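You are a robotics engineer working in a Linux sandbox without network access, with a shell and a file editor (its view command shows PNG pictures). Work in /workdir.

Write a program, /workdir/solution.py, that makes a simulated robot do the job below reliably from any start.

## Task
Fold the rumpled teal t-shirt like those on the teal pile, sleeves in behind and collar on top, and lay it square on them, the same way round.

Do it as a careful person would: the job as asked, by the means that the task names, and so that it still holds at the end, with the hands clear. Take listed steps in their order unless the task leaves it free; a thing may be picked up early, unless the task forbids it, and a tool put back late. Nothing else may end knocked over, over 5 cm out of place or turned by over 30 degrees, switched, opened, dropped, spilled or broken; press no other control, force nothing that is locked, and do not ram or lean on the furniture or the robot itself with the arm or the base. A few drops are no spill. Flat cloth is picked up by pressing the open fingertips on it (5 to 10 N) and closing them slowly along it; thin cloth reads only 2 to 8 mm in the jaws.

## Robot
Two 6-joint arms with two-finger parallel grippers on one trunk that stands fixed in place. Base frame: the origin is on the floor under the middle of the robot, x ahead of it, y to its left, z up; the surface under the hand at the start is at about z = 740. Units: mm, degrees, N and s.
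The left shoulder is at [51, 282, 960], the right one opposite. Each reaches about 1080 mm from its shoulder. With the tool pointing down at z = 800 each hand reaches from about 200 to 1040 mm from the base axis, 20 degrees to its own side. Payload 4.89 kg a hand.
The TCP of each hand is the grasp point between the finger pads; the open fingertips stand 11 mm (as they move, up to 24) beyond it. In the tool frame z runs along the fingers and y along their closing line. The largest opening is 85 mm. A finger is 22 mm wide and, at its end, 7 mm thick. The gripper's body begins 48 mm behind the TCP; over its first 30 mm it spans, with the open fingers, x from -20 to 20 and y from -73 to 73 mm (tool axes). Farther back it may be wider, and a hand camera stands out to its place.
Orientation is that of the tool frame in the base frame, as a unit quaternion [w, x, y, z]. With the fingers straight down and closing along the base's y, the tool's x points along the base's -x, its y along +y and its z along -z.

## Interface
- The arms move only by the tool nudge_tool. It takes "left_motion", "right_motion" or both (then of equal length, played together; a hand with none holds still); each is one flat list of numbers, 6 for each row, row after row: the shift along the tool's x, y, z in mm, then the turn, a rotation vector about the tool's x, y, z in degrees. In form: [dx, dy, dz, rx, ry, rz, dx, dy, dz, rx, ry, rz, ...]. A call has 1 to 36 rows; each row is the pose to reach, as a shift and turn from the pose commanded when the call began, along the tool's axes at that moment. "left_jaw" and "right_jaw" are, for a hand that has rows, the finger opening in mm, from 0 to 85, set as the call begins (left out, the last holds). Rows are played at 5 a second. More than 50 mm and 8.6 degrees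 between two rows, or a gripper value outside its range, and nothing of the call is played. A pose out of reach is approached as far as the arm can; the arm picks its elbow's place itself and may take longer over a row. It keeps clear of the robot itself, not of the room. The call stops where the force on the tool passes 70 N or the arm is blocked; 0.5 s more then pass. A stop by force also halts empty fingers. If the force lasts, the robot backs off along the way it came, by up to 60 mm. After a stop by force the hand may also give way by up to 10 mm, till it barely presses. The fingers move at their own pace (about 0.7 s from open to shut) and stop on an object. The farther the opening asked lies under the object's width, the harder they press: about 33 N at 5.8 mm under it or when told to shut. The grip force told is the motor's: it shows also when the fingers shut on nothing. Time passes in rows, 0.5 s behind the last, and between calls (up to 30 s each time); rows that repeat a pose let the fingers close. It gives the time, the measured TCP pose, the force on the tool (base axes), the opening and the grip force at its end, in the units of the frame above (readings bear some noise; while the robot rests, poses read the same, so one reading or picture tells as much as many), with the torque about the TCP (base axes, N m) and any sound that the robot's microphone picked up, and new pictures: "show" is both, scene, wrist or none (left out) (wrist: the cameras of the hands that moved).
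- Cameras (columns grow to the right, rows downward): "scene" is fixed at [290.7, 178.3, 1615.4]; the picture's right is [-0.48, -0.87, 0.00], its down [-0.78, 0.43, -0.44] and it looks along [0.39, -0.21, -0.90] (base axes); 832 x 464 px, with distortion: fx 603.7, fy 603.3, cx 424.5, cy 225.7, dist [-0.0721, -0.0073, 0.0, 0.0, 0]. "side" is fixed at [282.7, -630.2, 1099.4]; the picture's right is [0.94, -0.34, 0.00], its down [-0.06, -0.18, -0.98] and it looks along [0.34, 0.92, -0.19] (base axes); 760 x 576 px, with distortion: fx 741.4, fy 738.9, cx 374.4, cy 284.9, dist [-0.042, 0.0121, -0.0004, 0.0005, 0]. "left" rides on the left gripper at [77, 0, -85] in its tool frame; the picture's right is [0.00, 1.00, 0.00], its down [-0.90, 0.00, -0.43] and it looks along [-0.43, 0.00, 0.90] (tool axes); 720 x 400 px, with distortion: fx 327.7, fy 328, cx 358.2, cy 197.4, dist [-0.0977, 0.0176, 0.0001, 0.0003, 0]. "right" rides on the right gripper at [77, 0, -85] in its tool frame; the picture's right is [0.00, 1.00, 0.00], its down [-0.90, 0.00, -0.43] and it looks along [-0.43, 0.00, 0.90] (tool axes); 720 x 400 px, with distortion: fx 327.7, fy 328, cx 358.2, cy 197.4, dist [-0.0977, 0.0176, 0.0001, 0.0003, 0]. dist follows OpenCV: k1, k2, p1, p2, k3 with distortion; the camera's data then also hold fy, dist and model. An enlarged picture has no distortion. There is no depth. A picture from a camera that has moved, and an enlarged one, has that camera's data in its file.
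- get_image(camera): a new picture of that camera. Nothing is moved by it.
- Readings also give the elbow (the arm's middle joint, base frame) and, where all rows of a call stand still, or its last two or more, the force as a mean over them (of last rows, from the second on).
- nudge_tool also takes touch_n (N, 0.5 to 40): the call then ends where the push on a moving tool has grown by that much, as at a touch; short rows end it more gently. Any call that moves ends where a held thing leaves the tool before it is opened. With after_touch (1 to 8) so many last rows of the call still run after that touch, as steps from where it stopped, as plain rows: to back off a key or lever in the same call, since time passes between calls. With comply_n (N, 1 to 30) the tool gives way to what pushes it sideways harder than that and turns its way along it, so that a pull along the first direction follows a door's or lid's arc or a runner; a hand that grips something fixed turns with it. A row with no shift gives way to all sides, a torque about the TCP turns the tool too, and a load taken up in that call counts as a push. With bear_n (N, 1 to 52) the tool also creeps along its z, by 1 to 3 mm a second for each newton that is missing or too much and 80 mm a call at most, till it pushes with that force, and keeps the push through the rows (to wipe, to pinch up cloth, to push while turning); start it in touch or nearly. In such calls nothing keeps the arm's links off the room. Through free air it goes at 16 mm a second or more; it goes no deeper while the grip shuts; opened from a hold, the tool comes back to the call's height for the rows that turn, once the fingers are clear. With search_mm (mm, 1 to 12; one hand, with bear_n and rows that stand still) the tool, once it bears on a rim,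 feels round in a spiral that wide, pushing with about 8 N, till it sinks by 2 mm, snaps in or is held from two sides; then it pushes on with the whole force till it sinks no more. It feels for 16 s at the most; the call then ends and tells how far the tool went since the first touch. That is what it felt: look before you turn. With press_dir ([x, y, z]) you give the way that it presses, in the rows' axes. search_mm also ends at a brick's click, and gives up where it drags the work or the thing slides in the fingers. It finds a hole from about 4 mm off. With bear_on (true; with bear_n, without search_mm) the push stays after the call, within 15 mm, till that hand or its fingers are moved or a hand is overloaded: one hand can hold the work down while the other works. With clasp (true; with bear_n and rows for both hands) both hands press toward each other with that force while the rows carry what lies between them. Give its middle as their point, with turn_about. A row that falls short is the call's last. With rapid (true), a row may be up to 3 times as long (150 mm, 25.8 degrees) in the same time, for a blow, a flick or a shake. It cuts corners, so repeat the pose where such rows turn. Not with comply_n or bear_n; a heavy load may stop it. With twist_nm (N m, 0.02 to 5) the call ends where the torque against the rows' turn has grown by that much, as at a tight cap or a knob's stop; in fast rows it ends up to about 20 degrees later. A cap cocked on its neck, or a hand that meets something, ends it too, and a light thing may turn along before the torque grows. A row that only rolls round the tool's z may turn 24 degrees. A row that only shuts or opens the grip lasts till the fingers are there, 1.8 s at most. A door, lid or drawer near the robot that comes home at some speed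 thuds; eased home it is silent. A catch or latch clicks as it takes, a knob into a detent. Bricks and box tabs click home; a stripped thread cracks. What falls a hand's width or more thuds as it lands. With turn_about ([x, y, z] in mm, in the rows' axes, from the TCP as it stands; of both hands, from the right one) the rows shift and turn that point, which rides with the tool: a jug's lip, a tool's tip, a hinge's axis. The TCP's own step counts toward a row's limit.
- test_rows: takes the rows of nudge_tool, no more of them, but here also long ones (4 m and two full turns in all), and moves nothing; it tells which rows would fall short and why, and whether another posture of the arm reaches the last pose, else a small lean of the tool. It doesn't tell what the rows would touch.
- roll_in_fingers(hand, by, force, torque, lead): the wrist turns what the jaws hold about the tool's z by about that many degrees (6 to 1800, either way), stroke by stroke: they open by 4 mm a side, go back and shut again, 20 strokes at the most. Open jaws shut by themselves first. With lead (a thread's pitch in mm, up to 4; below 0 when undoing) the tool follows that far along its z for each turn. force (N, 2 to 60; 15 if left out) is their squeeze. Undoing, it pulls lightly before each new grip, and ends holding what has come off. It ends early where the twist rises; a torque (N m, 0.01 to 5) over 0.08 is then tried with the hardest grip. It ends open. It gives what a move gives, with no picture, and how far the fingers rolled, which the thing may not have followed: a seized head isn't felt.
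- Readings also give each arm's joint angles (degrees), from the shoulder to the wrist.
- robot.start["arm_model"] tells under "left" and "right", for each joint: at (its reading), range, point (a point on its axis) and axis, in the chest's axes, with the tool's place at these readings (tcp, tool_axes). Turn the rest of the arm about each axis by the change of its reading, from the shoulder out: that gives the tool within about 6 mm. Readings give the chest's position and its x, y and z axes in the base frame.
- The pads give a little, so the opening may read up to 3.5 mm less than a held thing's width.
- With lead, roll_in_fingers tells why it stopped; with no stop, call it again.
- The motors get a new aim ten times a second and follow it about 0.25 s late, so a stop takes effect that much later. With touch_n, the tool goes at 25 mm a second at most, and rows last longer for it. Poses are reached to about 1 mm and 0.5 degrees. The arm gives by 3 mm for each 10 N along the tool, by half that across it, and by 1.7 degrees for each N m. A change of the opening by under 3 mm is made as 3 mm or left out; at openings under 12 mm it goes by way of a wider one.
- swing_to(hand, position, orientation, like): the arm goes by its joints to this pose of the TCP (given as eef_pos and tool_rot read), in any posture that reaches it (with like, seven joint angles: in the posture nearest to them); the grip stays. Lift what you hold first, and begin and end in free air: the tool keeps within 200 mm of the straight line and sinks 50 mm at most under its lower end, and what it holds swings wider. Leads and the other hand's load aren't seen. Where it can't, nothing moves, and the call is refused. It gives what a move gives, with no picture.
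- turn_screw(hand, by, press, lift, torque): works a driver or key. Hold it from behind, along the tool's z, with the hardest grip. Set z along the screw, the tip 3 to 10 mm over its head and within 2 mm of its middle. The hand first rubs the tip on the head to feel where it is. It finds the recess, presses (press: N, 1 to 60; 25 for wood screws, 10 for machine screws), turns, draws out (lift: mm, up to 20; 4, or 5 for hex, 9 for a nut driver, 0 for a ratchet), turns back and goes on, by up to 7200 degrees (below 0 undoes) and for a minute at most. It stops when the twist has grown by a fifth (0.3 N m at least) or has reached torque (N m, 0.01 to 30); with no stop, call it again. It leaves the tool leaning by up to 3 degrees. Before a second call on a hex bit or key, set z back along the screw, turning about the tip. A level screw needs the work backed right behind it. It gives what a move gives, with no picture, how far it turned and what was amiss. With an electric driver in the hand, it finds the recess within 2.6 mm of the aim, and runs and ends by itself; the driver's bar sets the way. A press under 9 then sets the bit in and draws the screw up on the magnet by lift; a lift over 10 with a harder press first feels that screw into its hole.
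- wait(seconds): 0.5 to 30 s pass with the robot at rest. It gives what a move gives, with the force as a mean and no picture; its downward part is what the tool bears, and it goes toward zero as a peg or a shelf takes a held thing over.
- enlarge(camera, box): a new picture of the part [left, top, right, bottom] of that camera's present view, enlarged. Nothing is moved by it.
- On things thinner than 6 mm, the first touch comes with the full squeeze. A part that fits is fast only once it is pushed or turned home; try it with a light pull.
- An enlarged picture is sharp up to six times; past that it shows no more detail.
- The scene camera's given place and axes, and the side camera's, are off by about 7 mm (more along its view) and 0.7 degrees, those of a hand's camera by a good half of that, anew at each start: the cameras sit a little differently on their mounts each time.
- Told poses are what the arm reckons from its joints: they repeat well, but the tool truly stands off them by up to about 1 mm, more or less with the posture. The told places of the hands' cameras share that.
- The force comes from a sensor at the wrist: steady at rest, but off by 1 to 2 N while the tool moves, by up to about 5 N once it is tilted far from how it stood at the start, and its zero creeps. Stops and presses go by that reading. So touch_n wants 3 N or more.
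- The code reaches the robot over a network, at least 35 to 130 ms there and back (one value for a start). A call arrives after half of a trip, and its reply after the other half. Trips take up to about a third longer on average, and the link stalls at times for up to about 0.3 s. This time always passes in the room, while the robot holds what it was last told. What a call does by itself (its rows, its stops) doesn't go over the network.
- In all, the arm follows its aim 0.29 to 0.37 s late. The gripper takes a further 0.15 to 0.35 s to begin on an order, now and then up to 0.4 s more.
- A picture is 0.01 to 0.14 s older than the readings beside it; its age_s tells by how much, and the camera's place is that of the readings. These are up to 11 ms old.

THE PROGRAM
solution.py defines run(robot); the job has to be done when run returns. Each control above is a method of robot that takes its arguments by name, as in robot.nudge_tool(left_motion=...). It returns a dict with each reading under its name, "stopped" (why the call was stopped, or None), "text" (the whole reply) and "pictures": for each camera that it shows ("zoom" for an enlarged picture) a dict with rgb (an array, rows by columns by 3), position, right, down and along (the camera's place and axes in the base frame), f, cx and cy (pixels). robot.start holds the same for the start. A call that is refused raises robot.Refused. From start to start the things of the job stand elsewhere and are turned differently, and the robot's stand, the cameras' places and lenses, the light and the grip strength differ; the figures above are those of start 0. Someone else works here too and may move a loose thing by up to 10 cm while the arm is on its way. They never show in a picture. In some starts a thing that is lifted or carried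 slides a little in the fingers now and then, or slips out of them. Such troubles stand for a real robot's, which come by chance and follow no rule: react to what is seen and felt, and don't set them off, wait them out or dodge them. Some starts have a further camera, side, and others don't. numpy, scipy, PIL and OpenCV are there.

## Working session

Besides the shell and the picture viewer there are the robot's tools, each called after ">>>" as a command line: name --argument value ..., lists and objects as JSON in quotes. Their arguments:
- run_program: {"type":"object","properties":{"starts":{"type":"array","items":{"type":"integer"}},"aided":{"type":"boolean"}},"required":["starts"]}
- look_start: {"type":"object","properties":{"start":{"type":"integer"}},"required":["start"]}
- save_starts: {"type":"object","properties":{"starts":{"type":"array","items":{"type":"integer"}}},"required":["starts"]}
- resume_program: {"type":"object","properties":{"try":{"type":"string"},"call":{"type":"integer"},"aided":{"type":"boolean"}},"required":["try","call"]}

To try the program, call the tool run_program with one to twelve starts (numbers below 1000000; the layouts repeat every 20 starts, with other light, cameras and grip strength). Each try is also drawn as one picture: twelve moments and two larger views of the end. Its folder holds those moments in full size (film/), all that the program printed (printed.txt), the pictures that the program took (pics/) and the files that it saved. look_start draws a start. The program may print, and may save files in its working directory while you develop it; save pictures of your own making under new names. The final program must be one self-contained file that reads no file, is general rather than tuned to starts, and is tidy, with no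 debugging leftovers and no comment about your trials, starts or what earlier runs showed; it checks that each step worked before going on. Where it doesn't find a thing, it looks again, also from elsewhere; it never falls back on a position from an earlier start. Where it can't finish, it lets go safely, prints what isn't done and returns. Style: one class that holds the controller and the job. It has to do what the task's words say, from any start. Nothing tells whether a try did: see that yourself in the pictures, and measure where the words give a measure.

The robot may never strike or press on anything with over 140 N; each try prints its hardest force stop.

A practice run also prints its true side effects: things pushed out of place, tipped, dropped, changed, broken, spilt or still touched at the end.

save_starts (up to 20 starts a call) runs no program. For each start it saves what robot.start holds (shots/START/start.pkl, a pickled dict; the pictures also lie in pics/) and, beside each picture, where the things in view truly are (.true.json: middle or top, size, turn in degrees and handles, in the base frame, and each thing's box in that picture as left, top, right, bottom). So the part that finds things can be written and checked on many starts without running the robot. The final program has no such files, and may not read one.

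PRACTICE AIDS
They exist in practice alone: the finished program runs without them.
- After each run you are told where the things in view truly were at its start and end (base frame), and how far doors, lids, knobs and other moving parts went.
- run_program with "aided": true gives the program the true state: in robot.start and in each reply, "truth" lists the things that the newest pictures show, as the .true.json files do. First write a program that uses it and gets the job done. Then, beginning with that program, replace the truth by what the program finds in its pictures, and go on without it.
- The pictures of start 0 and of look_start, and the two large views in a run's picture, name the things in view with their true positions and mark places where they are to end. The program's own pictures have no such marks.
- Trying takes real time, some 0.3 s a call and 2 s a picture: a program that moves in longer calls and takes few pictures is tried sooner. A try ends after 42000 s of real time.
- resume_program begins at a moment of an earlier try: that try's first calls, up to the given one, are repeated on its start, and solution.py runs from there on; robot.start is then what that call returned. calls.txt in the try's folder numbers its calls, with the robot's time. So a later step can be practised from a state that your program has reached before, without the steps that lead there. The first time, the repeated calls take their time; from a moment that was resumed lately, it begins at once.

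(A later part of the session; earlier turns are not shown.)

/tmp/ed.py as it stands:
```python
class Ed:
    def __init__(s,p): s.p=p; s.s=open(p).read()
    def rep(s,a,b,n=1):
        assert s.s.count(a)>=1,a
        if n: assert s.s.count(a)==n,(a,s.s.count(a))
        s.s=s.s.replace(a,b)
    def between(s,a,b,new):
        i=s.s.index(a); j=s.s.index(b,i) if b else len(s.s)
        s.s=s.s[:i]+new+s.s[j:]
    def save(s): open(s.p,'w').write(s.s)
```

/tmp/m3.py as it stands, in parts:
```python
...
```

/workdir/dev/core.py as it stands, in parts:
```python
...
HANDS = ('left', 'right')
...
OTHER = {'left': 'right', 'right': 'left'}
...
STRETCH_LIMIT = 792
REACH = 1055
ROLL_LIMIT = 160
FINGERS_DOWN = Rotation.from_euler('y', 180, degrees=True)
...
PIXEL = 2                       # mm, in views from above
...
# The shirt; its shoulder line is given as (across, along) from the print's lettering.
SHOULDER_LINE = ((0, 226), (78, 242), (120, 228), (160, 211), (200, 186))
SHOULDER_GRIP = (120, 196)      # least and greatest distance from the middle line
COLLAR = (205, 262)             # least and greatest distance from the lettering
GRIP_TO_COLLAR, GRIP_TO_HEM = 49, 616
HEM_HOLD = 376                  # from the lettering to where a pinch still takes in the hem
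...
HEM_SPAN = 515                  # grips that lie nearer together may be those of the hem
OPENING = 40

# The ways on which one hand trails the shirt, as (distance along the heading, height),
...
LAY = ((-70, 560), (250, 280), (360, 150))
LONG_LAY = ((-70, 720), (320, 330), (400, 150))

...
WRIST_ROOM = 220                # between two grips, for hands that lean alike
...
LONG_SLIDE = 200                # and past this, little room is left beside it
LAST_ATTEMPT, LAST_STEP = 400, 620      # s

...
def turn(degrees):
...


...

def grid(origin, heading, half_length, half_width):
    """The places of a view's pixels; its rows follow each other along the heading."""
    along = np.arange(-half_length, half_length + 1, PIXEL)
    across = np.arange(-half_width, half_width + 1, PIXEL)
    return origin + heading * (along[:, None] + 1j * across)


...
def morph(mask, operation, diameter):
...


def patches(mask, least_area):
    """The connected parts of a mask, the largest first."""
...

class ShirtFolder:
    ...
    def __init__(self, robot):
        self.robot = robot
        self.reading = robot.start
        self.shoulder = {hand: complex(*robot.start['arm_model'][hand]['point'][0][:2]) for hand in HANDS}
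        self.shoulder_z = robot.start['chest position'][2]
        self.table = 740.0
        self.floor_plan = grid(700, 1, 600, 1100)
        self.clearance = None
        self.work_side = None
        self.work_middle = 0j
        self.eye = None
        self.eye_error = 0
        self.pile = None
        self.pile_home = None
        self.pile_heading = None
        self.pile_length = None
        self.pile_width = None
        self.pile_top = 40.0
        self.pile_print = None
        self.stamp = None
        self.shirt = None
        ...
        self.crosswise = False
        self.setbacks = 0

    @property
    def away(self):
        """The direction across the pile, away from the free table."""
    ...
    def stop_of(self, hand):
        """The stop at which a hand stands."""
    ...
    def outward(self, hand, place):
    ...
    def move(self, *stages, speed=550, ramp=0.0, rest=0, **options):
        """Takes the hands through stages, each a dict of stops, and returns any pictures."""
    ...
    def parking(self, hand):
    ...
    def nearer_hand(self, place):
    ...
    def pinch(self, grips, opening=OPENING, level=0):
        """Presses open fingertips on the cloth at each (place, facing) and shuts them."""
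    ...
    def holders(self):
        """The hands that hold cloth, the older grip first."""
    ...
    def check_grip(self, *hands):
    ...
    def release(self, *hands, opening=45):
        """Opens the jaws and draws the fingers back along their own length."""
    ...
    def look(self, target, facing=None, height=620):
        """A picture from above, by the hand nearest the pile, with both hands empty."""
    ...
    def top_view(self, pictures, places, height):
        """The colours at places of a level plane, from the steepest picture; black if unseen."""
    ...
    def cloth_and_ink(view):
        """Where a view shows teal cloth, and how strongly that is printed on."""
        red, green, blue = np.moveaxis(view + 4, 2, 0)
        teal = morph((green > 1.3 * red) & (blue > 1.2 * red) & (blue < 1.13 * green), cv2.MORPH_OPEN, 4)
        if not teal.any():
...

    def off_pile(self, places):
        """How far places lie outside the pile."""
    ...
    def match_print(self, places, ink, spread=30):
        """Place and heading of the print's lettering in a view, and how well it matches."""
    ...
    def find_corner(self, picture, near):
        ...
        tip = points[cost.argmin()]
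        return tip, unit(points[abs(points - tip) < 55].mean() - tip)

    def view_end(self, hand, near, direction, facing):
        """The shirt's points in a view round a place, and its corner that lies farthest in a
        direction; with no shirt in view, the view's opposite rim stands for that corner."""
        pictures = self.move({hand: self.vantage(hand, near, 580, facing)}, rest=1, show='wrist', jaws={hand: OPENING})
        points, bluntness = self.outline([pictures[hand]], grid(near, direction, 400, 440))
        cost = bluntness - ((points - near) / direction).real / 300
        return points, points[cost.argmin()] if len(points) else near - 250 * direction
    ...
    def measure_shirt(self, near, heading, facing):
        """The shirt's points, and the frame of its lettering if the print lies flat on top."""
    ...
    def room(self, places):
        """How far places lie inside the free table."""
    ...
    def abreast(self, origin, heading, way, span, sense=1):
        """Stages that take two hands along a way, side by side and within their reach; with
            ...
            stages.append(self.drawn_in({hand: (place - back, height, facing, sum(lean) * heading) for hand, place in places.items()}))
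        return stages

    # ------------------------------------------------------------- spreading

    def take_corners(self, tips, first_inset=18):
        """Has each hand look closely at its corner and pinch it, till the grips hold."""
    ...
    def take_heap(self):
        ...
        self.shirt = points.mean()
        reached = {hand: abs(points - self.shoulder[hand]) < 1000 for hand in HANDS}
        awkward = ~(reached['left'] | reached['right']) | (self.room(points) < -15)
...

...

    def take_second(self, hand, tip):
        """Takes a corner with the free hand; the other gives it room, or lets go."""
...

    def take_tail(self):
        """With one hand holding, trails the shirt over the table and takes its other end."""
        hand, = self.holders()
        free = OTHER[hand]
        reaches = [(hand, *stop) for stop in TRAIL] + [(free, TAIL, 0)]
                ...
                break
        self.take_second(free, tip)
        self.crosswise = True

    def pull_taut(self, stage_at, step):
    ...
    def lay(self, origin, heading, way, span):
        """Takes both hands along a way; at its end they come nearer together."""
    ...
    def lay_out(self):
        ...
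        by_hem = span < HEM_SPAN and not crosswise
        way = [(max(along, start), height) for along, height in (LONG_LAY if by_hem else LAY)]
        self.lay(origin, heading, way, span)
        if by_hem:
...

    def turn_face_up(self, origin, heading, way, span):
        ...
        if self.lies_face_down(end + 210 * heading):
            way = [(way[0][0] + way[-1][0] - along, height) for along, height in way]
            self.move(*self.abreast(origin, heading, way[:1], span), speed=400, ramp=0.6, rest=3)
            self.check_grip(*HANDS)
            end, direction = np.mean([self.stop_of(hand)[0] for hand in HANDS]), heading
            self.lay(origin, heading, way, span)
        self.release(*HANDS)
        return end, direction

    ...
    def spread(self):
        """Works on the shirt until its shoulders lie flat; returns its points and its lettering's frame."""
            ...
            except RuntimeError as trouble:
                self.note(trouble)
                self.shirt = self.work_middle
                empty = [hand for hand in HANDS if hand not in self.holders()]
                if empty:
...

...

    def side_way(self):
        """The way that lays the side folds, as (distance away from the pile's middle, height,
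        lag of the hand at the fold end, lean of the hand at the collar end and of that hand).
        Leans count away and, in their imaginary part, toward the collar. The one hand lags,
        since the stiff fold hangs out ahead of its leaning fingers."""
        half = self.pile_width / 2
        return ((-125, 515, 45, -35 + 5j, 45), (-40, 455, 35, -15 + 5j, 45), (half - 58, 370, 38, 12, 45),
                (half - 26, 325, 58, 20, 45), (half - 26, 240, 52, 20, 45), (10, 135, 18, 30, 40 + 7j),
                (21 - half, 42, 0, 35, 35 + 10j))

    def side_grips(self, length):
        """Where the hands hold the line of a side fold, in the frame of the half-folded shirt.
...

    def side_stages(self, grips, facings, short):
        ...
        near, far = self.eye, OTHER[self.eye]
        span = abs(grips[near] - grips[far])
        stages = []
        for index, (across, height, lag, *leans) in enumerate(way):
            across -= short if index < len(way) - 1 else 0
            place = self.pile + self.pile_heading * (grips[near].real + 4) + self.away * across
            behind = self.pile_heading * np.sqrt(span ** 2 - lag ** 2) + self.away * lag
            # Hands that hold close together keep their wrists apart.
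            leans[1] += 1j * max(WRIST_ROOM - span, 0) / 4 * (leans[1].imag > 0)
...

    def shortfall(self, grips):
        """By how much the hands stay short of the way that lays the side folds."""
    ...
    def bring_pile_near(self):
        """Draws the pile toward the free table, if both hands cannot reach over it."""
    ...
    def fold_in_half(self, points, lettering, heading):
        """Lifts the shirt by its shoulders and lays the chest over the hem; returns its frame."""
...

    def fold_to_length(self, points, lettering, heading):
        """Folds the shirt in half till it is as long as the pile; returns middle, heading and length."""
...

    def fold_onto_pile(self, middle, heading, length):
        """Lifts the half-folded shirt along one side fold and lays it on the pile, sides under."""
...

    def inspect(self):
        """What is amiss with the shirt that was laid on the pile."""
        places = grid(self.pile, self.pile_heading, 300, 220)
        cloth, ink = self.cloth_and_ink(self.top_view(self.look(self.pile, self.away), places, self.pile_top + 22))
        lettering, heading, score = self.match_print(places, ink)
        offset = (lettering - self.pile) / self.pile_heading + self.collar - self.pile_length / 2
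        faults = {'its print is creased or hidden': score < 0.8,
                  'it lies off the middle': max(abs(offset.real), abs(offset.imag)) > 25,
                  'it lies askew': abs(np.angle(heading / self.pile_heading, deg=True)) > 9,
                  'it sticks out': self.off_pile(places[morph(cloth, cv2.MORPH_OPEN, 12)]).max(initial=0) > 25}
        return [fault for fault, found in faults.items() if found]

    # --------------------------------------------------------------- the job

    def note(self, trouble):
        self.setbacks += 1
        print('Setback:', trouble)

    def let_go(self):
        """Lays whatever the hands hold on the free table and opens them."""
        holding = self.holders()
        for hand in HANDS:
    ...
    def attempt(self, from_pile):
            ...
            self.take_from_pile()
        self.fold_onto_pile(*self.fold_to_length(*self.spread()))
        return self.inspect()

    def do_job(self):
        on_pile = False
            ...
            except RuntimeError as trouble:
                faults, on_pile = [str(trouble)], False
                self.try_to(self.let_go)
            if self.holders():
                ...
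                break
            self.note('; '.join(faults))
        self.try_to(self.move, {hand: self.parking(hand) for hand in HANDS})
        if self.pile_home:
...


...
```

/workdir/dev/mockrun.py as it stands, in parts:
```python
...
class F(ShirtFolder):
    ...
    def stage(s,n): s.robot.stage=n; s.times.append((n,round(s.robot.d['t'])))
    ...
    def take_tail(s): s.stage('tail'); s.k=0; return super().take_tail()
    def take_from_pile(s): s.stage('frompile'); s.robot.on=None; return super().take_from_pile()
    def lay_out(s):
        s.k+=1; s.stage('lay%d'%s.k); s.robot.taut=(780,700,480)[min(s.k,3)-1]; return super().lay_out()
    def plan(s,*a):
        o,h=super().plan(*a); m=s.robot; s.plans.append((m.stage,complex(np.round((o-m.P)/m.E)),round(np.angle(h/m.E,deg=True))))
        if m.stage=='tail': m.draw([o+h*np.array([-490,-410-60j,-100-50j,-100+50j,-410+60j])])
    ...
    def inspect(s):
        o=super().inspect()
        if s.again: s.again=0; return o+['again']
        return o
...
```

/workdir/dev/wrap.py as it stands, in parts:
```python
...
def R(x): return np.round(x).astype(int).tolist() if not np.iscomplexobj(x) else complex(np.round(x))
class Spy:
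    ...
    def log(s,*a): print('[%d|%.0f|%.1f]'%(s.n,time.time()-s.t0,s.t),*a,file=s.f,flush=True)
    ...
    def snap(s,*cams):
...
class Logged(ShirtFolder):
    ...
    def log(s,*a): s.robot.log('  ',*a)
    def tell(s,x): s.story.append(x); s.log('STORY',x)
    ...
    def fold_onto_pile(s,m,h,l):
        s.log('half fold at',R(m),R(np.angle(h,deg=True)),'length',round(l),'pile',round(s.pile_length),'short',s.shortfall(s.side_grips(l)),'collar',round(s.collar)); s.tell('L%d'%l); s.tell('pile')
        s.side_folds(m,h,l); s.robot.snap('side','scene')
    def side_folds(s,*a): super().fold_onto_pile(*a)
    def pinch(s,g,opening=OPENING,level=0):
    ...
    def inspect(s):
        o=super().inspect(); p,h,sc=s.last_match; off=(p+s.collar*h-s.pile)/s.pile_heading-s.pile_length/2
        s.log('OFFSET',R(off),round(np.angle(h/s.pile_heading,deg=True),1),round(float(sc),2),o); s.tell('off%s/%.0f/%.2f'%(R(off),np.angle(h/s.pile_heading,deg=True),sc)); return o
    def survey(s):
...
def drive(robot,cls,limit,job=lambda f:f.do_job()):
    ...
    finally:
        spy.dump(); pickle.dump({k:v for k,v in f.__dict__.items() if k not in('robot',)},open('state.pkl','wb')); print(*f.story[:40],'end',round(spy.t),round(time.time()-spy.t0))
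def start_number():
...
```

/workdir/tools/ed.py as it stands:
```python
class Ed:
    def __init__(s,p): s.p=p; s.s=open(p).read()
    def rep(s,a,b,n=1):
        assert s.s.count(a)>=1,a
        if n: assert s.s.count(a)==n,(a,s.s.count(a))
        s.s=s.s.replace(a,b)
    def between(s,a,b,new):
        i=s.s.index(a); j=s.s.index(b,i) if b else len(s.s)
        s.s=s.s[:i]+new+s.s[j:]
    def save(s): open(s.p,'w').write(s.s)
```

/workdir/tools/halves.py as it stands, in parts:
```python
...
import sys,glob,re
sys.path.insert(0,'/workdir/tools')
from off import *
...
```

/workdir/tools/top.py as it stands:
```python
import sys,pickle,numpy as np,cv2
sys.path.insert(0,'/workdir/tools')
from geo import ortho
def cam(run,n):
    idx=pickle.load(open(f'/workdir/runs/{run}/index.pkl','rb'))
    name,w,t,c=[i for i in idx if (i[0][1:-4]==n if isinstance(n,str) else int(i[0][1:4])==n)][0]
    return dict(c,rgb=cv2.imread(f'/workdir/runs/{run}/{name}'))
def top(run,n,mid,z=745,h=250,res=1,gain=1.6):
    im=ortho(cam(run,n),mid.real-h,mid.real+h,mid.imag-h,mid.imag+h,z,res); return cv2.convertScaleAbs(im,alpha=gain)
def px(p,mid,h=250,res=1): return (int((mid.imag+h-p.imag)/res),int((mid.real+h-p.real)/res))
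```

View /workdir/view/a.png

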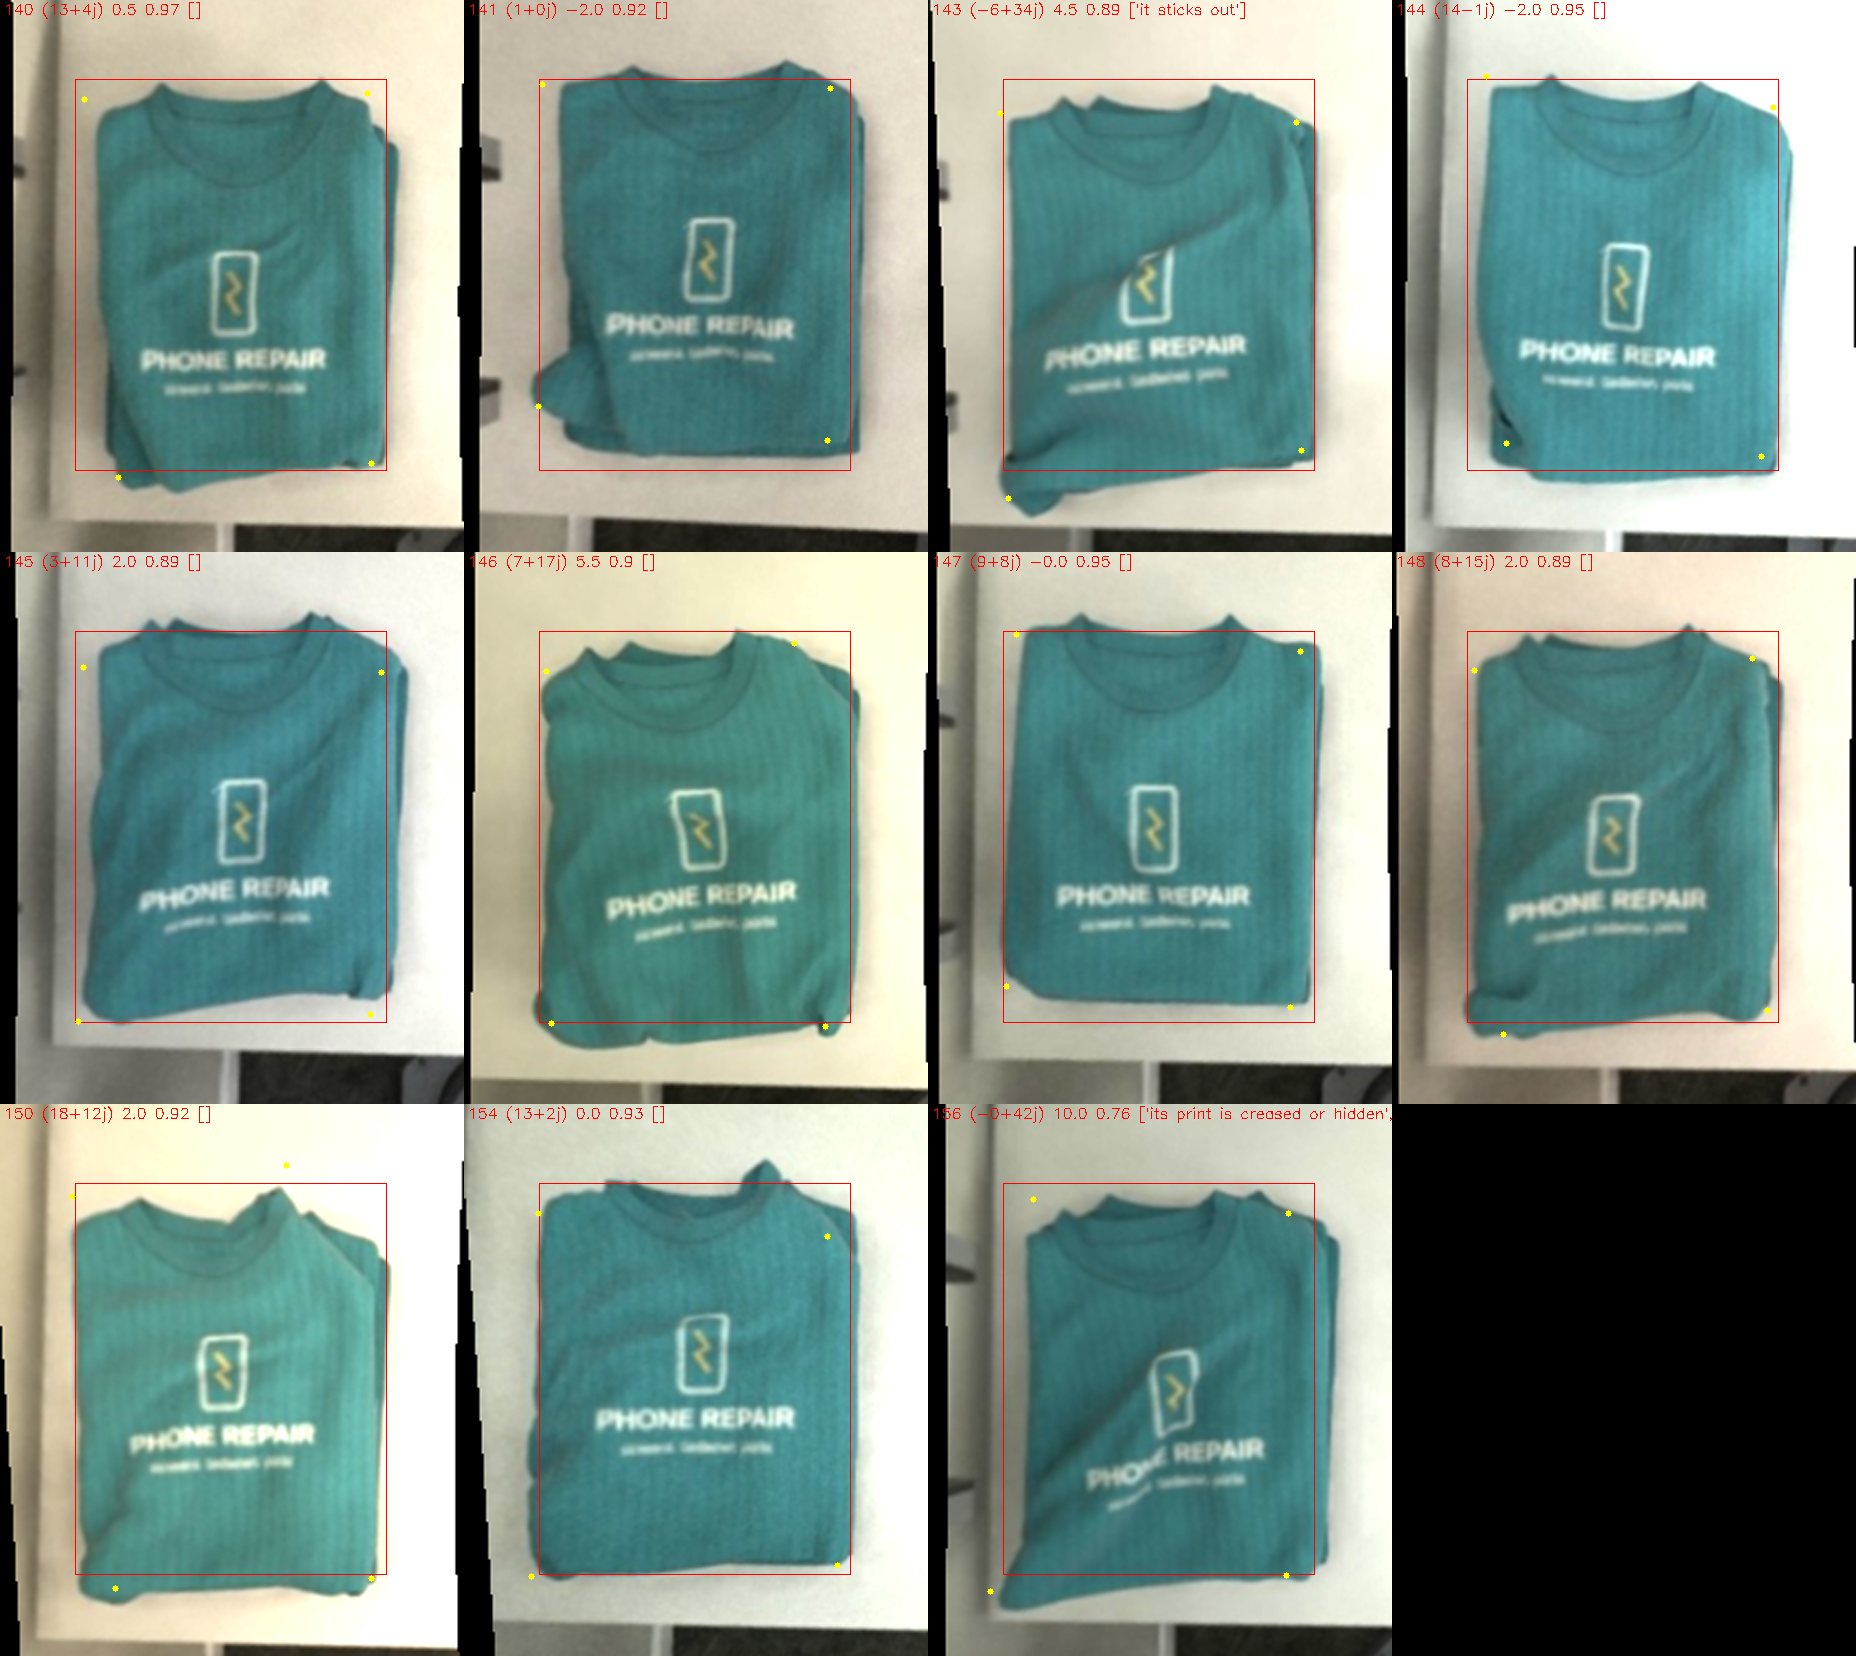

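```bash
cd /workdir; cat > /tmp/e8.py <<'EOF'
import sys; sys.path.insert(0,'/workdir/tools')
from ed import Ed
e=Ed('/workdir/dev/core.py')
e.rep("teal = morph((green > 1.3 * red) & (blue > 1.2 * red) & (blue < 1.13 * green), cv2.MORPH_OPEN, 4)",
      "teal = morph((green ** 2 > 1.33 * red * blue) & (blue > 1.2 * red) & (blue < 1.3 * green), cv2.MORPH_OPEN, 4)")
e.rep("SHOULDER_LINE = ((0, 226), (78, 242), (120, 228), (160, 211), (200, 186))","SHOULDER_LINE = ((0, 226), (78, 245), (120, 235), (160, 224), (200, 210))")
e.rep("GRIP_TO_COLLAR, GRIP_TO_HEM = 49, 616","GRIP_TO_COLLAR, GRIP_TO_HEM = 55, 616")
e.rep("LONG_LAY = ((-70, 720), (320, 330), (400, 150))","LONG_LAY = ((-70, 720), (50, 630), (320, 330), (400, 150))")
e.rep("LAST_ATTEMPT, LAST_STEP = 400, 620","LAST_ATTEMPT, LAST_STEP = 480, 700")
e.rep('''def grid(origin''','''def begun_at(way, start):
    """A way of (along, height) that begins at a start farther on, and keeps its slope and end."""
    ends = sorted((way[0][0], way[-1][0]))
    return [(np.clip(along + start - way[0][0], *ends), height) for along, height in way]


def grid(origin''')
# first grip
e.between("        reached = {hand: abs(points - self.shoulder[hand]) < 1000","    def take_second(",'''        distance = np.min([abs(points - shoulder) for shoulder in self.shoulder.values()], 0)
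        awkward = (distance > GRIP_REACH) | (self.room(points) < -15)
        return self.take_first(points[(bluntness + 0.2 * awkward).argmin()])

    def take_first(self, tip):
        """With empty hands, takes a corner; after a setback the other hand has its turn."""
        hands = [hand for hand in (self.eye, OTHER[self.eye]) if abs(tip - self.shoulder[hand]) < GRIP_REACH]
        hand = hands[self.setbacks % len(hands)] if hands else self.nearer_hand(tip)
        self.move({OTHER[hand]: self.parking(OTHER[hand])})
        self.take_corners({hand: tip}, 11)

    def take_from_pile(self):
        """Draws the shirt off the pile by a shoulder, and takes the corner that trails behind."""
        place = self.pile + self.pile_heading * (self.pile_length / 2 - 45) - 85 * self.away
        self.move({self.eye: (place, 200, self.pile_heading, 0), OTHER[self.eye]: self.parking(OTHER[self.eye])})
        self.pinch({self.eye: (place, self.pile_heading)}, level=self.pile_top + 6)
        self.check_grip(self.eye)
        tip = self.trail(self.eye)
        place, _, facing, _ = self.stop_of(self.eye)
        self.move({self.eye: (place, 130, facing, 0)})
        self.release(self.eye)
        self.take_first(tip)

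''')
e.rep("REACH = 1055\n","REACH, GRIP_REACH = 1055, 1000\n")
e.rep('''    def take_tail(self):
        """With one hand holding, trails the shirt over the table and takes its other end."""
        hand, = self.holders()
''','''    def trail(self, hand):
        """Trails the shirt over the table from one hand; returns the corner at its other end."""
''')
e.rep('''                break
        self.take_second(free, tip)
''','''                break
        return tip

    def take_tail(self):
        """With one hand holding, takes the shirt's other end."""
        hand, = self.holders()
        self.take_second(OTHER[hand], self.trail(hand))
''')
e.rep("        way = [(max(along, start), height) for along, height in (LONG_LAY if by_hem else LAY)]\n",
      "        way = begun_at(LONG_LAY, start) if by_hem else [(max(along, start), height) for along, height in LAY]\n")
e.between("            way = [(way[0][0] + way[-1][0] - along","        self.release(*HANDS)\n        return end",'''            way = [(way[0][0] + way[-1][0] - along, height) for along, height in way]
            self.move(*self.abreast(origin, heading, way[:1], span), speed=400, ramp=0.6, rest=3)
            self.check_grip(*HANDS)
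            end, direction = np.mean([self.stop_of(hand)[0] for hand in HANDS]), heading
            self.lay(origin, heading, begun_at(way, ((end - origin) / heading).real), span)
''')
# side way
e.between("    def side_way(self):","    def side_grips(",'''    def side_way(self):
        """The way that lays the side folds, as (shift from the pile's middle, height, lag of the
        hand at the fold end, lean of the hand at the collar end and of that hand). Shifts and leans
        count away and, in their imaginary part, toward the collar. The one hand lags, since the
        stiff fold hangs out ahead of its leaning fingers."""
        half = self.pile_width / 2
        return ((-125 + 22j, 515, 45, -35 + 5j, 45), (-40 + 22j, 455, 35, -15 + 5j, 45),
                (half - 58 + 22j, 370, 38, 12, 45), (half - 26 + 22j, 325, 58, 20, 45),
                (half - 26 + 22j, 240, 52, 20, 45), (10 + 9j, 135, 18, 30, 40 + 7j), (17 - half, 42, 0, 35, 35 + 10j))

''')
e.between("        for index, (across, height, lag, *leans) in enumerate(way):","        return stages\n\n    def shortfall",'''
        def on_table(vector):
            return vector.real * self.away + vector.imag * self.pile_heading

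        for index, (shift, height, lag, *leans) in enumerate(way):
            place = self.pile + on_table(shift + 1j * grips[near].real - short * (index < len(way) - 1))
            places = place, place - on_table(complex(lag, np.sqrt(span ** 2 - lag ** 2)))
            # Hands that hold close together keep their wrists apart.
            leans[1] += 1j * max(WRIST_ROOM - span, 0) / 4 * (leans[1].imag > 0)
            stages.append({hand: (place, self.pile_top + height, facings[hand], on_table(lean))
                           for hand, place, lean in zip((near, far), places, leans)})
''')
e.rep('''        span = abs(grips[near] - grips[far])
        stages = []

        def on_table(vector):
            return vector.real * self.away + vector.imag * self.pile_heading

''','''        span = abs(grips[near] - grips[far])

        def on_table(vector):
            return vector.real * self.away + vector.imag * self.pile_heading

        stages = []
''')
e.save()
EOF
python3 /tmp/e8.py; grep -h "top edge\|half fold at\|TAUT" runs/013*/log.txt | grep -v TAUT | cut -c1-150; cat tools/halves.py | head -30; cat tools/off.py | head -30
```

```text
[85|4959|142.1]    top edge [-999, 148, 186, 208, 225, 239, 249, 246, 236, 240, 241, 231, 219, 206, 188, 130, -999]
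[103|5718|168.7]    half fold at (715+16j) 75 length 361 pile 348 short 0 collar 255
[87|4735|140.7]    top edge [-999, 160, 188, 210, 225, 235, 249, 242, 230, 236, 239, 231, 217, 202, 184, 164, -999]
[115|5567|184.1]    half fold at (600+177j) 86 length 341 pile 356 short 5 collar 226
[85|4563|136.4]    top edge [-999, -999, 148, 186, 190, 190, 200, 216, 186, 204, 209, 202, 201, 195, 195, -999, -999]
[115|5487|183.1]    half fold at (708+66j) 79 length 339 pile 352 short 0 collar 233
[227|10021|358.4]    top edge [-999, -999, -999, 184, 197, 201, 207, 224, 206, 202, 214, 212, 209, 199, 167, 132, -999]
[83|4719|136.9]    top edge [-999, 166, 190, 211, 223, 228, 227, 223, 196, 214, 223, 226, 224, 213, 192, -999, -999]
[103|5962|162.4]    half fold at (659-30j) 56 length 364 pile 360 short 0 collar 254
[84|4896|140.7]    top edge [-999, 159, 182, 212, 226, 237, 246, 253, 244, 243, 264, 242, 227, 208, 182, -999, -999]
[103|5694|170.2]    half fold at (695+14j) 76 length 354 pile 356 short 0 collar 255
[86|4931|146.4]    top edge [-999, -999, 186, 200, 213, 217, 209, 224, 194, 200, 219, 207, 205, 214, 194, 106, -999]
[116|5917|192.5]    half fold at (709+22j) 76 length 372 pile 360 short 5 collar 244
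[87|5060|140.5]    top edge [-999, 164, 200, 224, 235, 243, 247, 244, 230, 224, 245, 225, 225, 220, 188, -999, -999]
[108|6223|168.5]    half fold at (700-6j) 77 length 345 pile 354 short 0 collar 254
[85|4626|136.4]    top edge [-999, 173, 196, 214, 231, 238, 241, 243, 230, 231, 237, 232, 227, 215, 192, 27, -999]
[104|5331|162.1]    half fold at (698+23j) 76 length 367 pile 358 short 0 collar 259
[85|4686|135.1]    top edge [-999, -999, 158, 174, 173, 189, 204, 208, 186, 195, 207, 208, 206, 198, 177, -999, -999]
[107|5654|166.5]    half fold at (710-7j) 80 length 374 pile 352 short 0 collar 233
[134|7087|207.2]    top edge [-999, 160, 184, 195, 204, 210, 219, 226, 196, 199, 207, 208, 205, 193, 176, 160, -999]
[163|7548|250.7]    half fold at (711+18j) 76 length 373 pile 364 short 0 collar 239
[85|4505|131.0]    top edge [-999, -999, 178, 193, 209, 218, 221, 223, 212, 188, 195, 198, 212, 207, 174, -999, -999]
[106|5278|159.0]    half fold at (731+12j) 77 length 366 pile 354 short 0 collar 251
"""halves.py kind runs : top views in the lettering's frame (kind: top or half)"""
import sys,glob,re
sys.path.insert(0,'/workdir/tools')
from off import *
def C(s): return complex(s.strip('()'))
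T=[]; kind=sys.argv[1]
for d in sorted(sum((glob.glob('/workdir/runs/'+a) for a in sys.argv[2:]),[])):
    run=d.split('/')[-1]; f=load(run); truth=None
    for l in open(d+'/log.txt'):
        m=re.match(r'\[(\d+)\|(\d+)\|([\d.]+)\]\s*(.*)',l)
        if not m: continue
        t=m[4]; w=t.split()
        if w[0]=='TRUTH': truth=eval(t[t.index('{'):])
        elif w[0]=='match': frame=(C(w[1]),turn(float(w[2])))
        elif w[0]=='fit': frame=(C(w[2]),turn(float(w[3])))
        elif t.startswith('half fold' if kind=='half' else 'top edge'):
            c=pic(run,int(m[1])); c['position']=np.array(c['position']); c['rgb']=c['rgb'][:FINGER_ROW]
            e=f.eye_error*unit(1j*complex(*np.array(c['right'])[:2])); c['position']-=[e.real,e.imag,0]
            v=f.top_view([c],grid(frame[0]+50*frame[1],frame[1],230,320),4); v=np.uint8(np.clip(v*1.5,0,255))[::-1,::-1,::-1].copy(); k=.72; v=cv2.resize(v,None,fx=2*k,fy=2*k,interpolation=cv2.INTER_CUBIC)
            P=lambda z:(int((320-z.imag)*k),int((280-z.real)*k))
            cv2.rectangle(v,P(255+143j),P(-105-143j),(0,0,255),1)
            if kind=='half':
                L=float(w[w.index('length')+1]); col=float(w[-1]); mid=col-L/2
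                for g in (L/2-np.clip(2*L-col-HEM_HOLD,50,125),28-L/2): cv2.circle(v,P(mid+g-138j),4,(255,0,255),-1)
            if truth:
                for q,col in zip(truth['own_corners'],((255,0,0),(255,0,0),(0,255,255),(0,255,255))): cv2.circle(v,P((complex(*q[:2])-frame[0])/frame[1]),3,col,-1)
            cv2.putText(v,run+' '+m[1]+(' L%d c%d'%(L,float(w[-1])) if kind=='half' else ''),(3,14),0,.5,(0,0,255),1); T.append(v)
save(T,4)
import sys,pickle,numpy as np,cv2
sys.path.insert(0,'/workdir/dev'); sys.path.insert(0,'/workdir/tools')
from core import *
from top import cam
def load(run):
    f=ShirtFolder.__new__(ShirtFolder); f.__dict__.update(pickle.load(open(f'/workdir/runs/{run}/state.pkl','rb'))); return f
def pic(run,n):
    c=cam(run,n); c['rgb']=c['rgb'][...,::-1].copy(); return c
def index(run): return pickle.load(open(f'/workdir/runs/{run}/index.pkl','rb'))
def centre(c):
    p=np.array(c['position']); r=np.array(c['along'])+np.array(c['down'])*(117-c['cy'])/c['f']; q=p+r*(744-p[2])/r[2]; return complex(*q[:2])
def tile(f,c,mid,marks,label,hl=240,hw=400,z=4):
    v=np.uint8(np.clip(f.top_view([c],grid(mid,1,hl,hw),z)*1.3,0,255))[::-1,::-1,::-1].copy()
    for p,col in marks: cv2.circle(v,(int((mid.imag+hw-p.imag)/2),int((mid.real+hl-p.real)/2)),4,col,-1)
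    cv2.putText(v,label,(3,12),0,.45,(0,0,255),1); return v
def save(T,n,name='/workdir/view/a.png'):
    T=T+[0*T[0]]*(-len(T)%n); cv2.imwrite(name,np.vstack([np.hstack(T[i:i+n]) for i in range(0,len(T),n)]))
```

```bash
cd /workdir; python3 tools/halves.py half '013_*'
```

```text
(no output)
```

View /workdir/view/a.png

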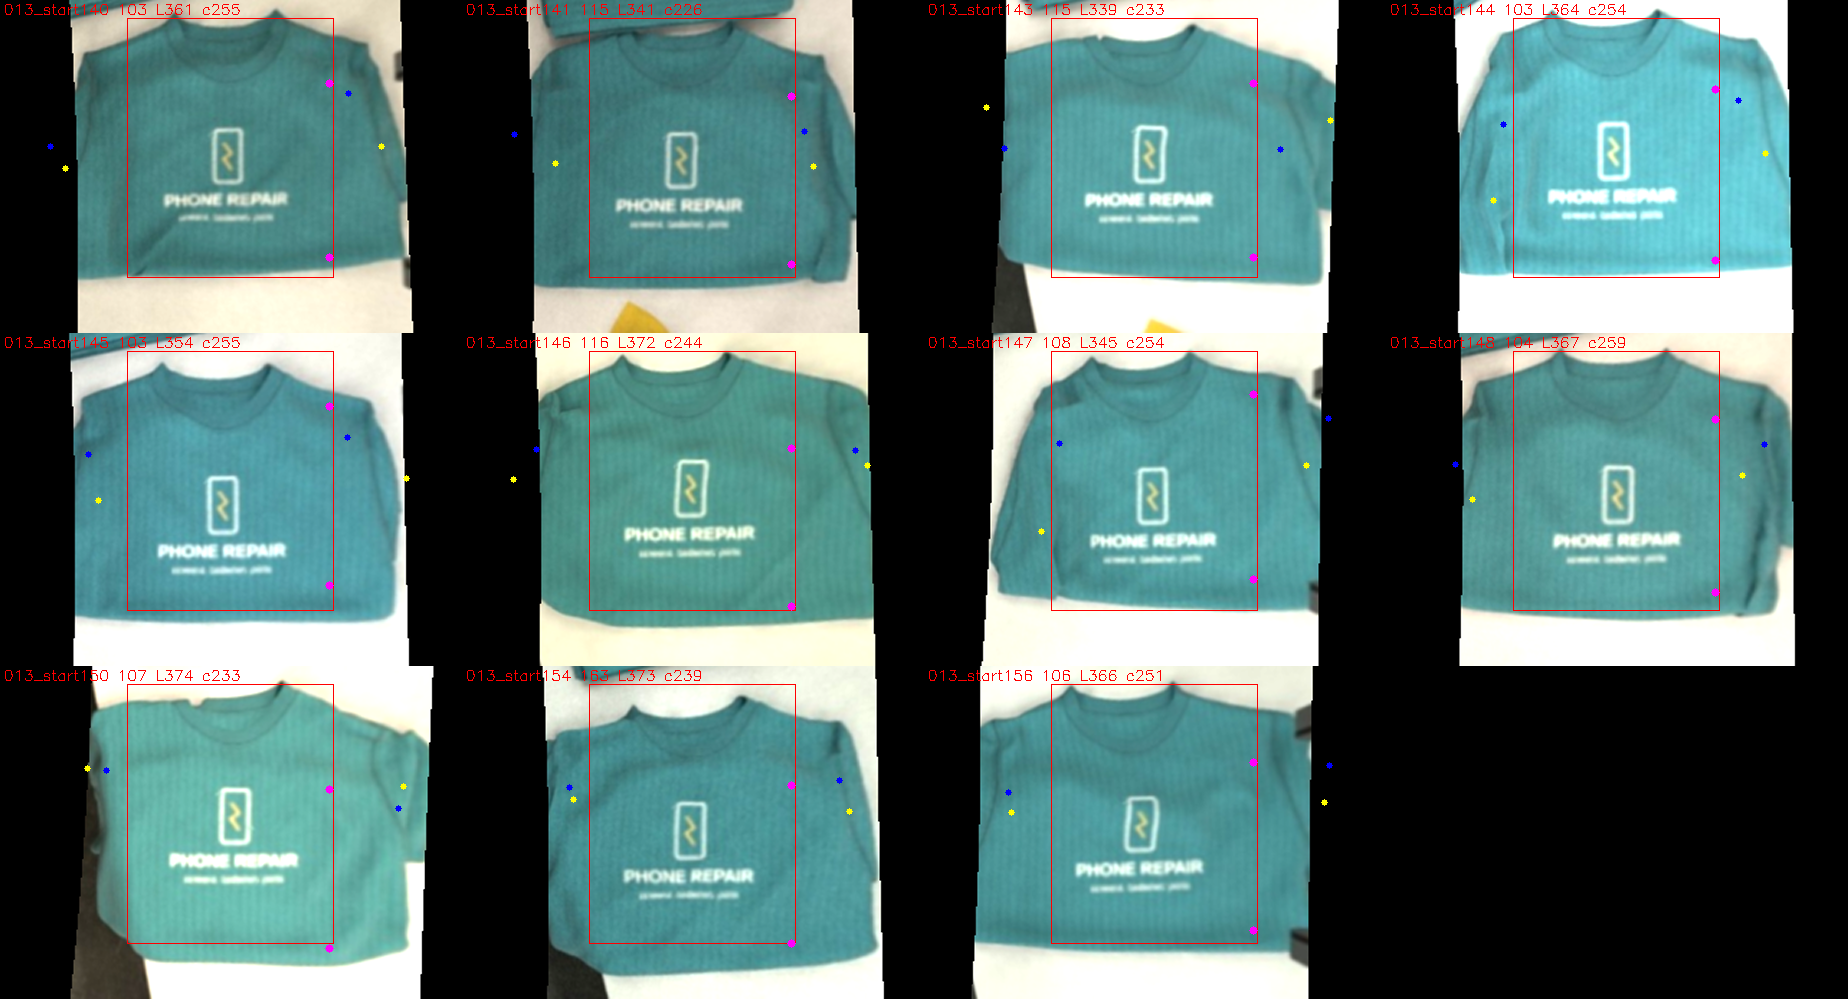

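```bash
cd /workdir; cat > /tmp/e9.py <<'EOF'
import sys; sys.path.insert(0,'/workdir/tools')
from ed import Ed
e=Ed('/workdir/dev/core.py')
e.rep("LAST_ATTEMPT, LAST_STEP = 480, 700      # s","LAST_ATTEMPT, LAST_STEP = 490, 650      # s\nLENIENCY = 1.3                  # toward flaws, once little time is left to do better")
e.between("    def fold_to_length(","    def fold_onto_pile(",'''    def see_chest(self, near, heading):
        """The points of the half-folded shirt, and its lettering's frame."""
        points, frame = self.measure_shirt(near, heading, 1j * heading)
        if not frame:
            raise RuntimeError('the print does not lie flat')
        return points, *frame

    def fold_to_length(self, points, lettering, heading):
        """Folds the shirt in half till it is as long as the pile, with its collar spread out;
        returns its lettering's frame and its length."""
        for slack in (0, 10, 20):
            points, lettering, heading = self.see_chest(*self.fold_in_half(points, lettering, heading))
            local = (points - lettering) / heading
            fold = np.median([local.real[abs(local.imag - across) < 3].min(initial=0) for across in range(-120, 121, 20)])
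            tips = [local.real[abs(local.imag - across) < 40].max(initial=0) for across in (-70, 70)]
            self.collar = np.clip(tips, *COLLAR).mean()
            length = self.collar - fold
            if self.collar > SPREAD_COLLAR - 2 * slack and -20 - slack < length - self.pile_length < 14 + slack:
                return lettering, heading, length
        raise RuntimeError('the half fold has the wrong length')

''')
e.rep("GRIP_TO_COLLAR, GRIP_TO_HEM","SPREAD_COLLAR = 236             # one that is nearer is rolled under\nGRIP_TO_COLLAR, GRIP_TO_HEM")
e.between("    def inspect(self):","    # --------------------------------------------------------------- the job",'''    def inspect(self):
        """The flaws of the shirt on the pile, each as a share of what a neat fold allows."""
        places = grid(self.pile, self.pile_heading, 260, 220)
        cloth, ink = self.cloth_and_ink(self.top_view(self.look(self.pile, self.away), places, self.pile_top + 22))
        found = patches(morph(cloth, cv2.MORPH_OPEN, 8), 40000)
        if not found:
            raise RuntimeError('the pile is not seen')
        lettering, heading, score = self.match_print(places, ink)
        offset = (lettering - self.pile) / self.pile_heading + self.collar - self.pile_length / 2
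        bulges = []
        for quarter, allowed in enumerate(BULGES):
            cloth = np.rot90(found[0], quarter)
            edge = PIXEL * cloth.argmax(0)[cloth.any(0)]
            bulges.append((np.median(edge) - edge.min()) / allowed)
        return {'its print is creased or hidden': (1 - score) / 0.09,
                'it lies off the middle': max(abs(offset.real) / 22, abs(offset.imag) / 17),
                'it lies askew': abs(np.angle(heading / self.pile_heading, deg=True)) / 4.6,
                'it overhangs the pile': self.off_pile(places[found[0]]).max() / 22,
                'a part sticks out': max(bulges)}

''')
e.rep("OPENING = 40\n","BULGES = (15, 15, 24, 15)       # of a neat outline at the fold, a side, the collar, a side\nOPENING = 40\n")
e.between("        self.fold_onto_pile(*self.fold_to_length(","    def do_job(",'''        lettering, heading, length = self.fold_to_length(*self.spread())
        self.bring_pile_near()
        if self.pile_home:
            _, lettering, heading = self.see_chest(lettering, heading)
        self.fold_onto_pile(lettering + heading * (self.collar - length / 2), heading, length)
        flaws = self.inspect()
        allowed = np.interp(self.reading['t'], (0.55 * LAST_ATTEMPT, 0.85 * LAST_ATTEMPT), (1, LENIENCY))
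        return [flaw for flaw, share in flaws.items() if share > allowed]

''')
e.rep("            self.note('; '.join(faults))\n","            print('Beginning again:', '; '.join(faults))\n")
e.rep('''                faults, on_pile = [str(trouble)], False
''','''                self.note(trouble)
                faults, on_pile = [str(trouble)], False
''')
e.rep('''        self.take_first(tip)

''','''        self.setbacks = 0
        self.take_first(tip)

''')
e.save()
e=Ed('/workdir/dev/wrap.py')
e.rep("""        s.log('half fold at',R(m),R(np.angle(h,deg=True)),'length',round(l),'pile',round(s.pile_length),'short',s.shortfall(s.side_grips(l)),'collar',round(s.collar)); s.tell('L%d'%l); s.tell('pile')
""","""        s.log('short',s.shortfall(s.side_grips(l))); s.tell('pile')
""")
e.rep("    def side_folds(","""    def fold_to_length(s,*a):
        p,h,l=super().fold_to_length(*a); s.log('half fold at',R(p),R(np.angle(h,deg=True)),'length',round(l),'pile',round(s.pile_length),'collar',round(s.collar)); s.tell('L%d/%d'%(l,s.collar)); return p,h,l
    def side_folds(""")
e.rep("round(float(sc),2),o); s.tell('off%s/%.0f/%.2f'%(R(off),np.angle(h/s.pile_heading,deg=True),sc)); return o","round(float(sc),2),[round(float(x),1) for x in o.values()]); s.tell('flaws'+'/'.join('%.1f'%x for x in o.values())); return o")
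e.rep("print(*f.story[:40]","print(*f.story[:60]")
e.save()
e=Ed('/workdir/dev/mockrun.py')
e.rep("return o+['again']","return dict(o,again=9)")
e.rep("s.stage('frompile'); s.robot.on=None; return super().take_from_pile()","s.stage('frompile'); s.robot.on=None; return super().take_from_pile()\n    def trail(s,h):\n        s.stage('tail'); return super().trail(h)\n    def take_first(s,t):\n        s.stage('heap'); return super().take_first(t)")
e.save()
EOF
python3 /tmp/e9.py
cat > dev/batch8.py <<'EOF'
from wrap import *
# two attempts at every start, with both variants of the side lay
KS=(0,1,2,3,4,5,6,7,8,10,13,14,16,17)
VAR={k:dict(first=i%2,press=k in(0,5,7)) for i,k in enumerate(KS)}
class F(Logged):
    goes=0
    def side_way(s):
        way=super().side_way()
        if (s.V['first']+s.goes)%2: way=[(a,b,lag,*c) for (a,b,_,*c),lag in zip(way,(45,45,68,50,35,15,0))]
        return way
    def side_folds(s,*a):
        s.tell('BD'[(s.V['first']+s.goes)%2]); super().side_folds(*a)
    def press(s):
        hand=s.eye
        try:
            for along,across in ((-150,105),(-150,-105),(0,110)):
                place=s.pile+along*s.pile_heading+across*s.away; f=s.outward(hand,place)
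                s.move({hand:(place,200,f,0)},{hand:(place,s.pile_top+95,f,0)},jaws={hand:85})
                s.move({hand:(place,s.pile_top+15,f,0)},speed=25,touch_n=12)
                s.log('PRESSED at',round(s.stop_of(hand)[1]-s.pile_top)); s.move({hand:(place,200,f,0)})
        except RuntimeError as t: s.log(t)
    def inspect(s):
        o=super().inspect(); s.tell('t%d'%s.reading['t'])
        if s.goes==0 and s.V['press']: s.press(); super().inspect(); s.robot.snap('side')
        s.goes+=1
        if s.goes==1: return dict(o,again=9)
        return {}
def run(robot):
    F.V=dict(VAR.get(start_number()%20,VAR[0]))
    drive(robot,F,16000)
EOF
sed -i 's/batch7/batch8/' solution.py
time python3 tools/m3.py batch8 0 1 2 3 4 5 2>&1 | cut -c1-700
```

```text
Beginning again: again
The shirt lies folded on the pile.
0 heap tail T780 T718 hem T501 down half T386 half T386 L378/244 pile B w7.0/7.0 flaws0.3/0.6/0.1/-0.1/0.3 t177 flaws0.3/0.6/0.1/-0.1/0.3 frompile tail T780 T718 hem T501 down half T387 half T387 L378/244 pile D w7.0/7.0 flaws0.3/0.6/0.1/-0.1/0.3 t360 362 {'end left wall': (56, 1, 109, 133, -260, -858, 419)}
Setback: the shirt lies out of reach
Beginning again: the shirt lies out of reach
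Setback: the shirt lies out of reach
Beginning again: the shirt lies out of reach
Setback: the shirt lies out of reach
Beginning again: the shirt lies out of reach
Setback: the shirt lies out of reach
Beginning again: the shirt lies out of reach
Setback: the shirt lies out of reach
Not done: the shirt lies out of reach
1 heap tail T780 T718 hem T501 down half T387 half !the shirt lies out of reach heap tail T780 T718 hem T501 down half T386 half !the shirt lies out of reach heap tail T780 T718 hem T501 down half T387 half heap tail T780 T718 hem T501 down half T386 half heap tail T780 T718 hem T501 down half T386 half 597 {'lay1 arms0-6': (15, 244, -224, 149, -123, -496, 442)}
Beginning again: again
The shirt lies folded on the pile.
2 heap tail T780 T718 hem T501 down half T386 half T386 L378/244 pile B w7.0/7.0 flaws0.3/0.6/0.0/-0.2/0.3 t176 frompile tail T780 T718 hem T501 down half T386 half T387 L378/244 pile D w7.0/7.0 flaws0.3/0.6/0.0/-0.2/0.3 t335 337 {}
Setback: the shirt lies out of reach
Beginning again: the shirt lies out of reach
Setback: the shirt lies out of reach
Beginning again: the shirt lies out of reach
Setback: the shirt lies out of reach
Beginning again: the shirt lies out of reach
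Setback: the shirt lies out of reach
Beginning again: the shirt lies out of reach
Setback: the shirt lies out of reach
Not done: the shirt lies out of reach
3 heap tail T780 T718 hem T500 down half T387 half !the shirt lies out of reach heap tail T780 T718 hem T500 down half T386 half !the shirt lies out of reach heap tail T780 T718 hem T500 down half T386 half heap tail T780 T718 hem T500 down half T386 half heap tail T780 T718 hem T500 down half T386 half 588 {}
Beginning again: again
The shirt lies folded on the pile.
4 heap tail T780 T718 hem T501 down half T386 half T386 L377/243 pile B w7.0/7.0 flaws0.3/0.6/0.1/-0.1/0.4 t176 frompile tail T780 T718 hem T501 down half T387 half T386 L376/242 pile D w7.0/7.0 flaws0.3/0.5/0.1/-0.1/0.3 t336 339 {}
Beginning again: again
The shirt lies folded on the pile.
5 heap tail T780 T718 hem T501 down half T386 half T386 L378/244 pile D w7.0/7.0 flaws0.3/0.6/0.1/-0.1/0.3 t177 flaws0.3/0.6/0.1/-0.1/0.3 frompile tail T780 T718 hem T501 down half T387 half T387 L378/244 pile B w7.0/7.0 flaws0.3/0.6/0.1/-0.1/0.3 t360 362 {'half arms7-0': (10, -182, -500, 377, 177, -596, 377), 'end left wall': (56, 2, 109, 134, -260, -856, 420)}
real	0m54.011s
user	0m54.585s
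sys	0m1.201s
```

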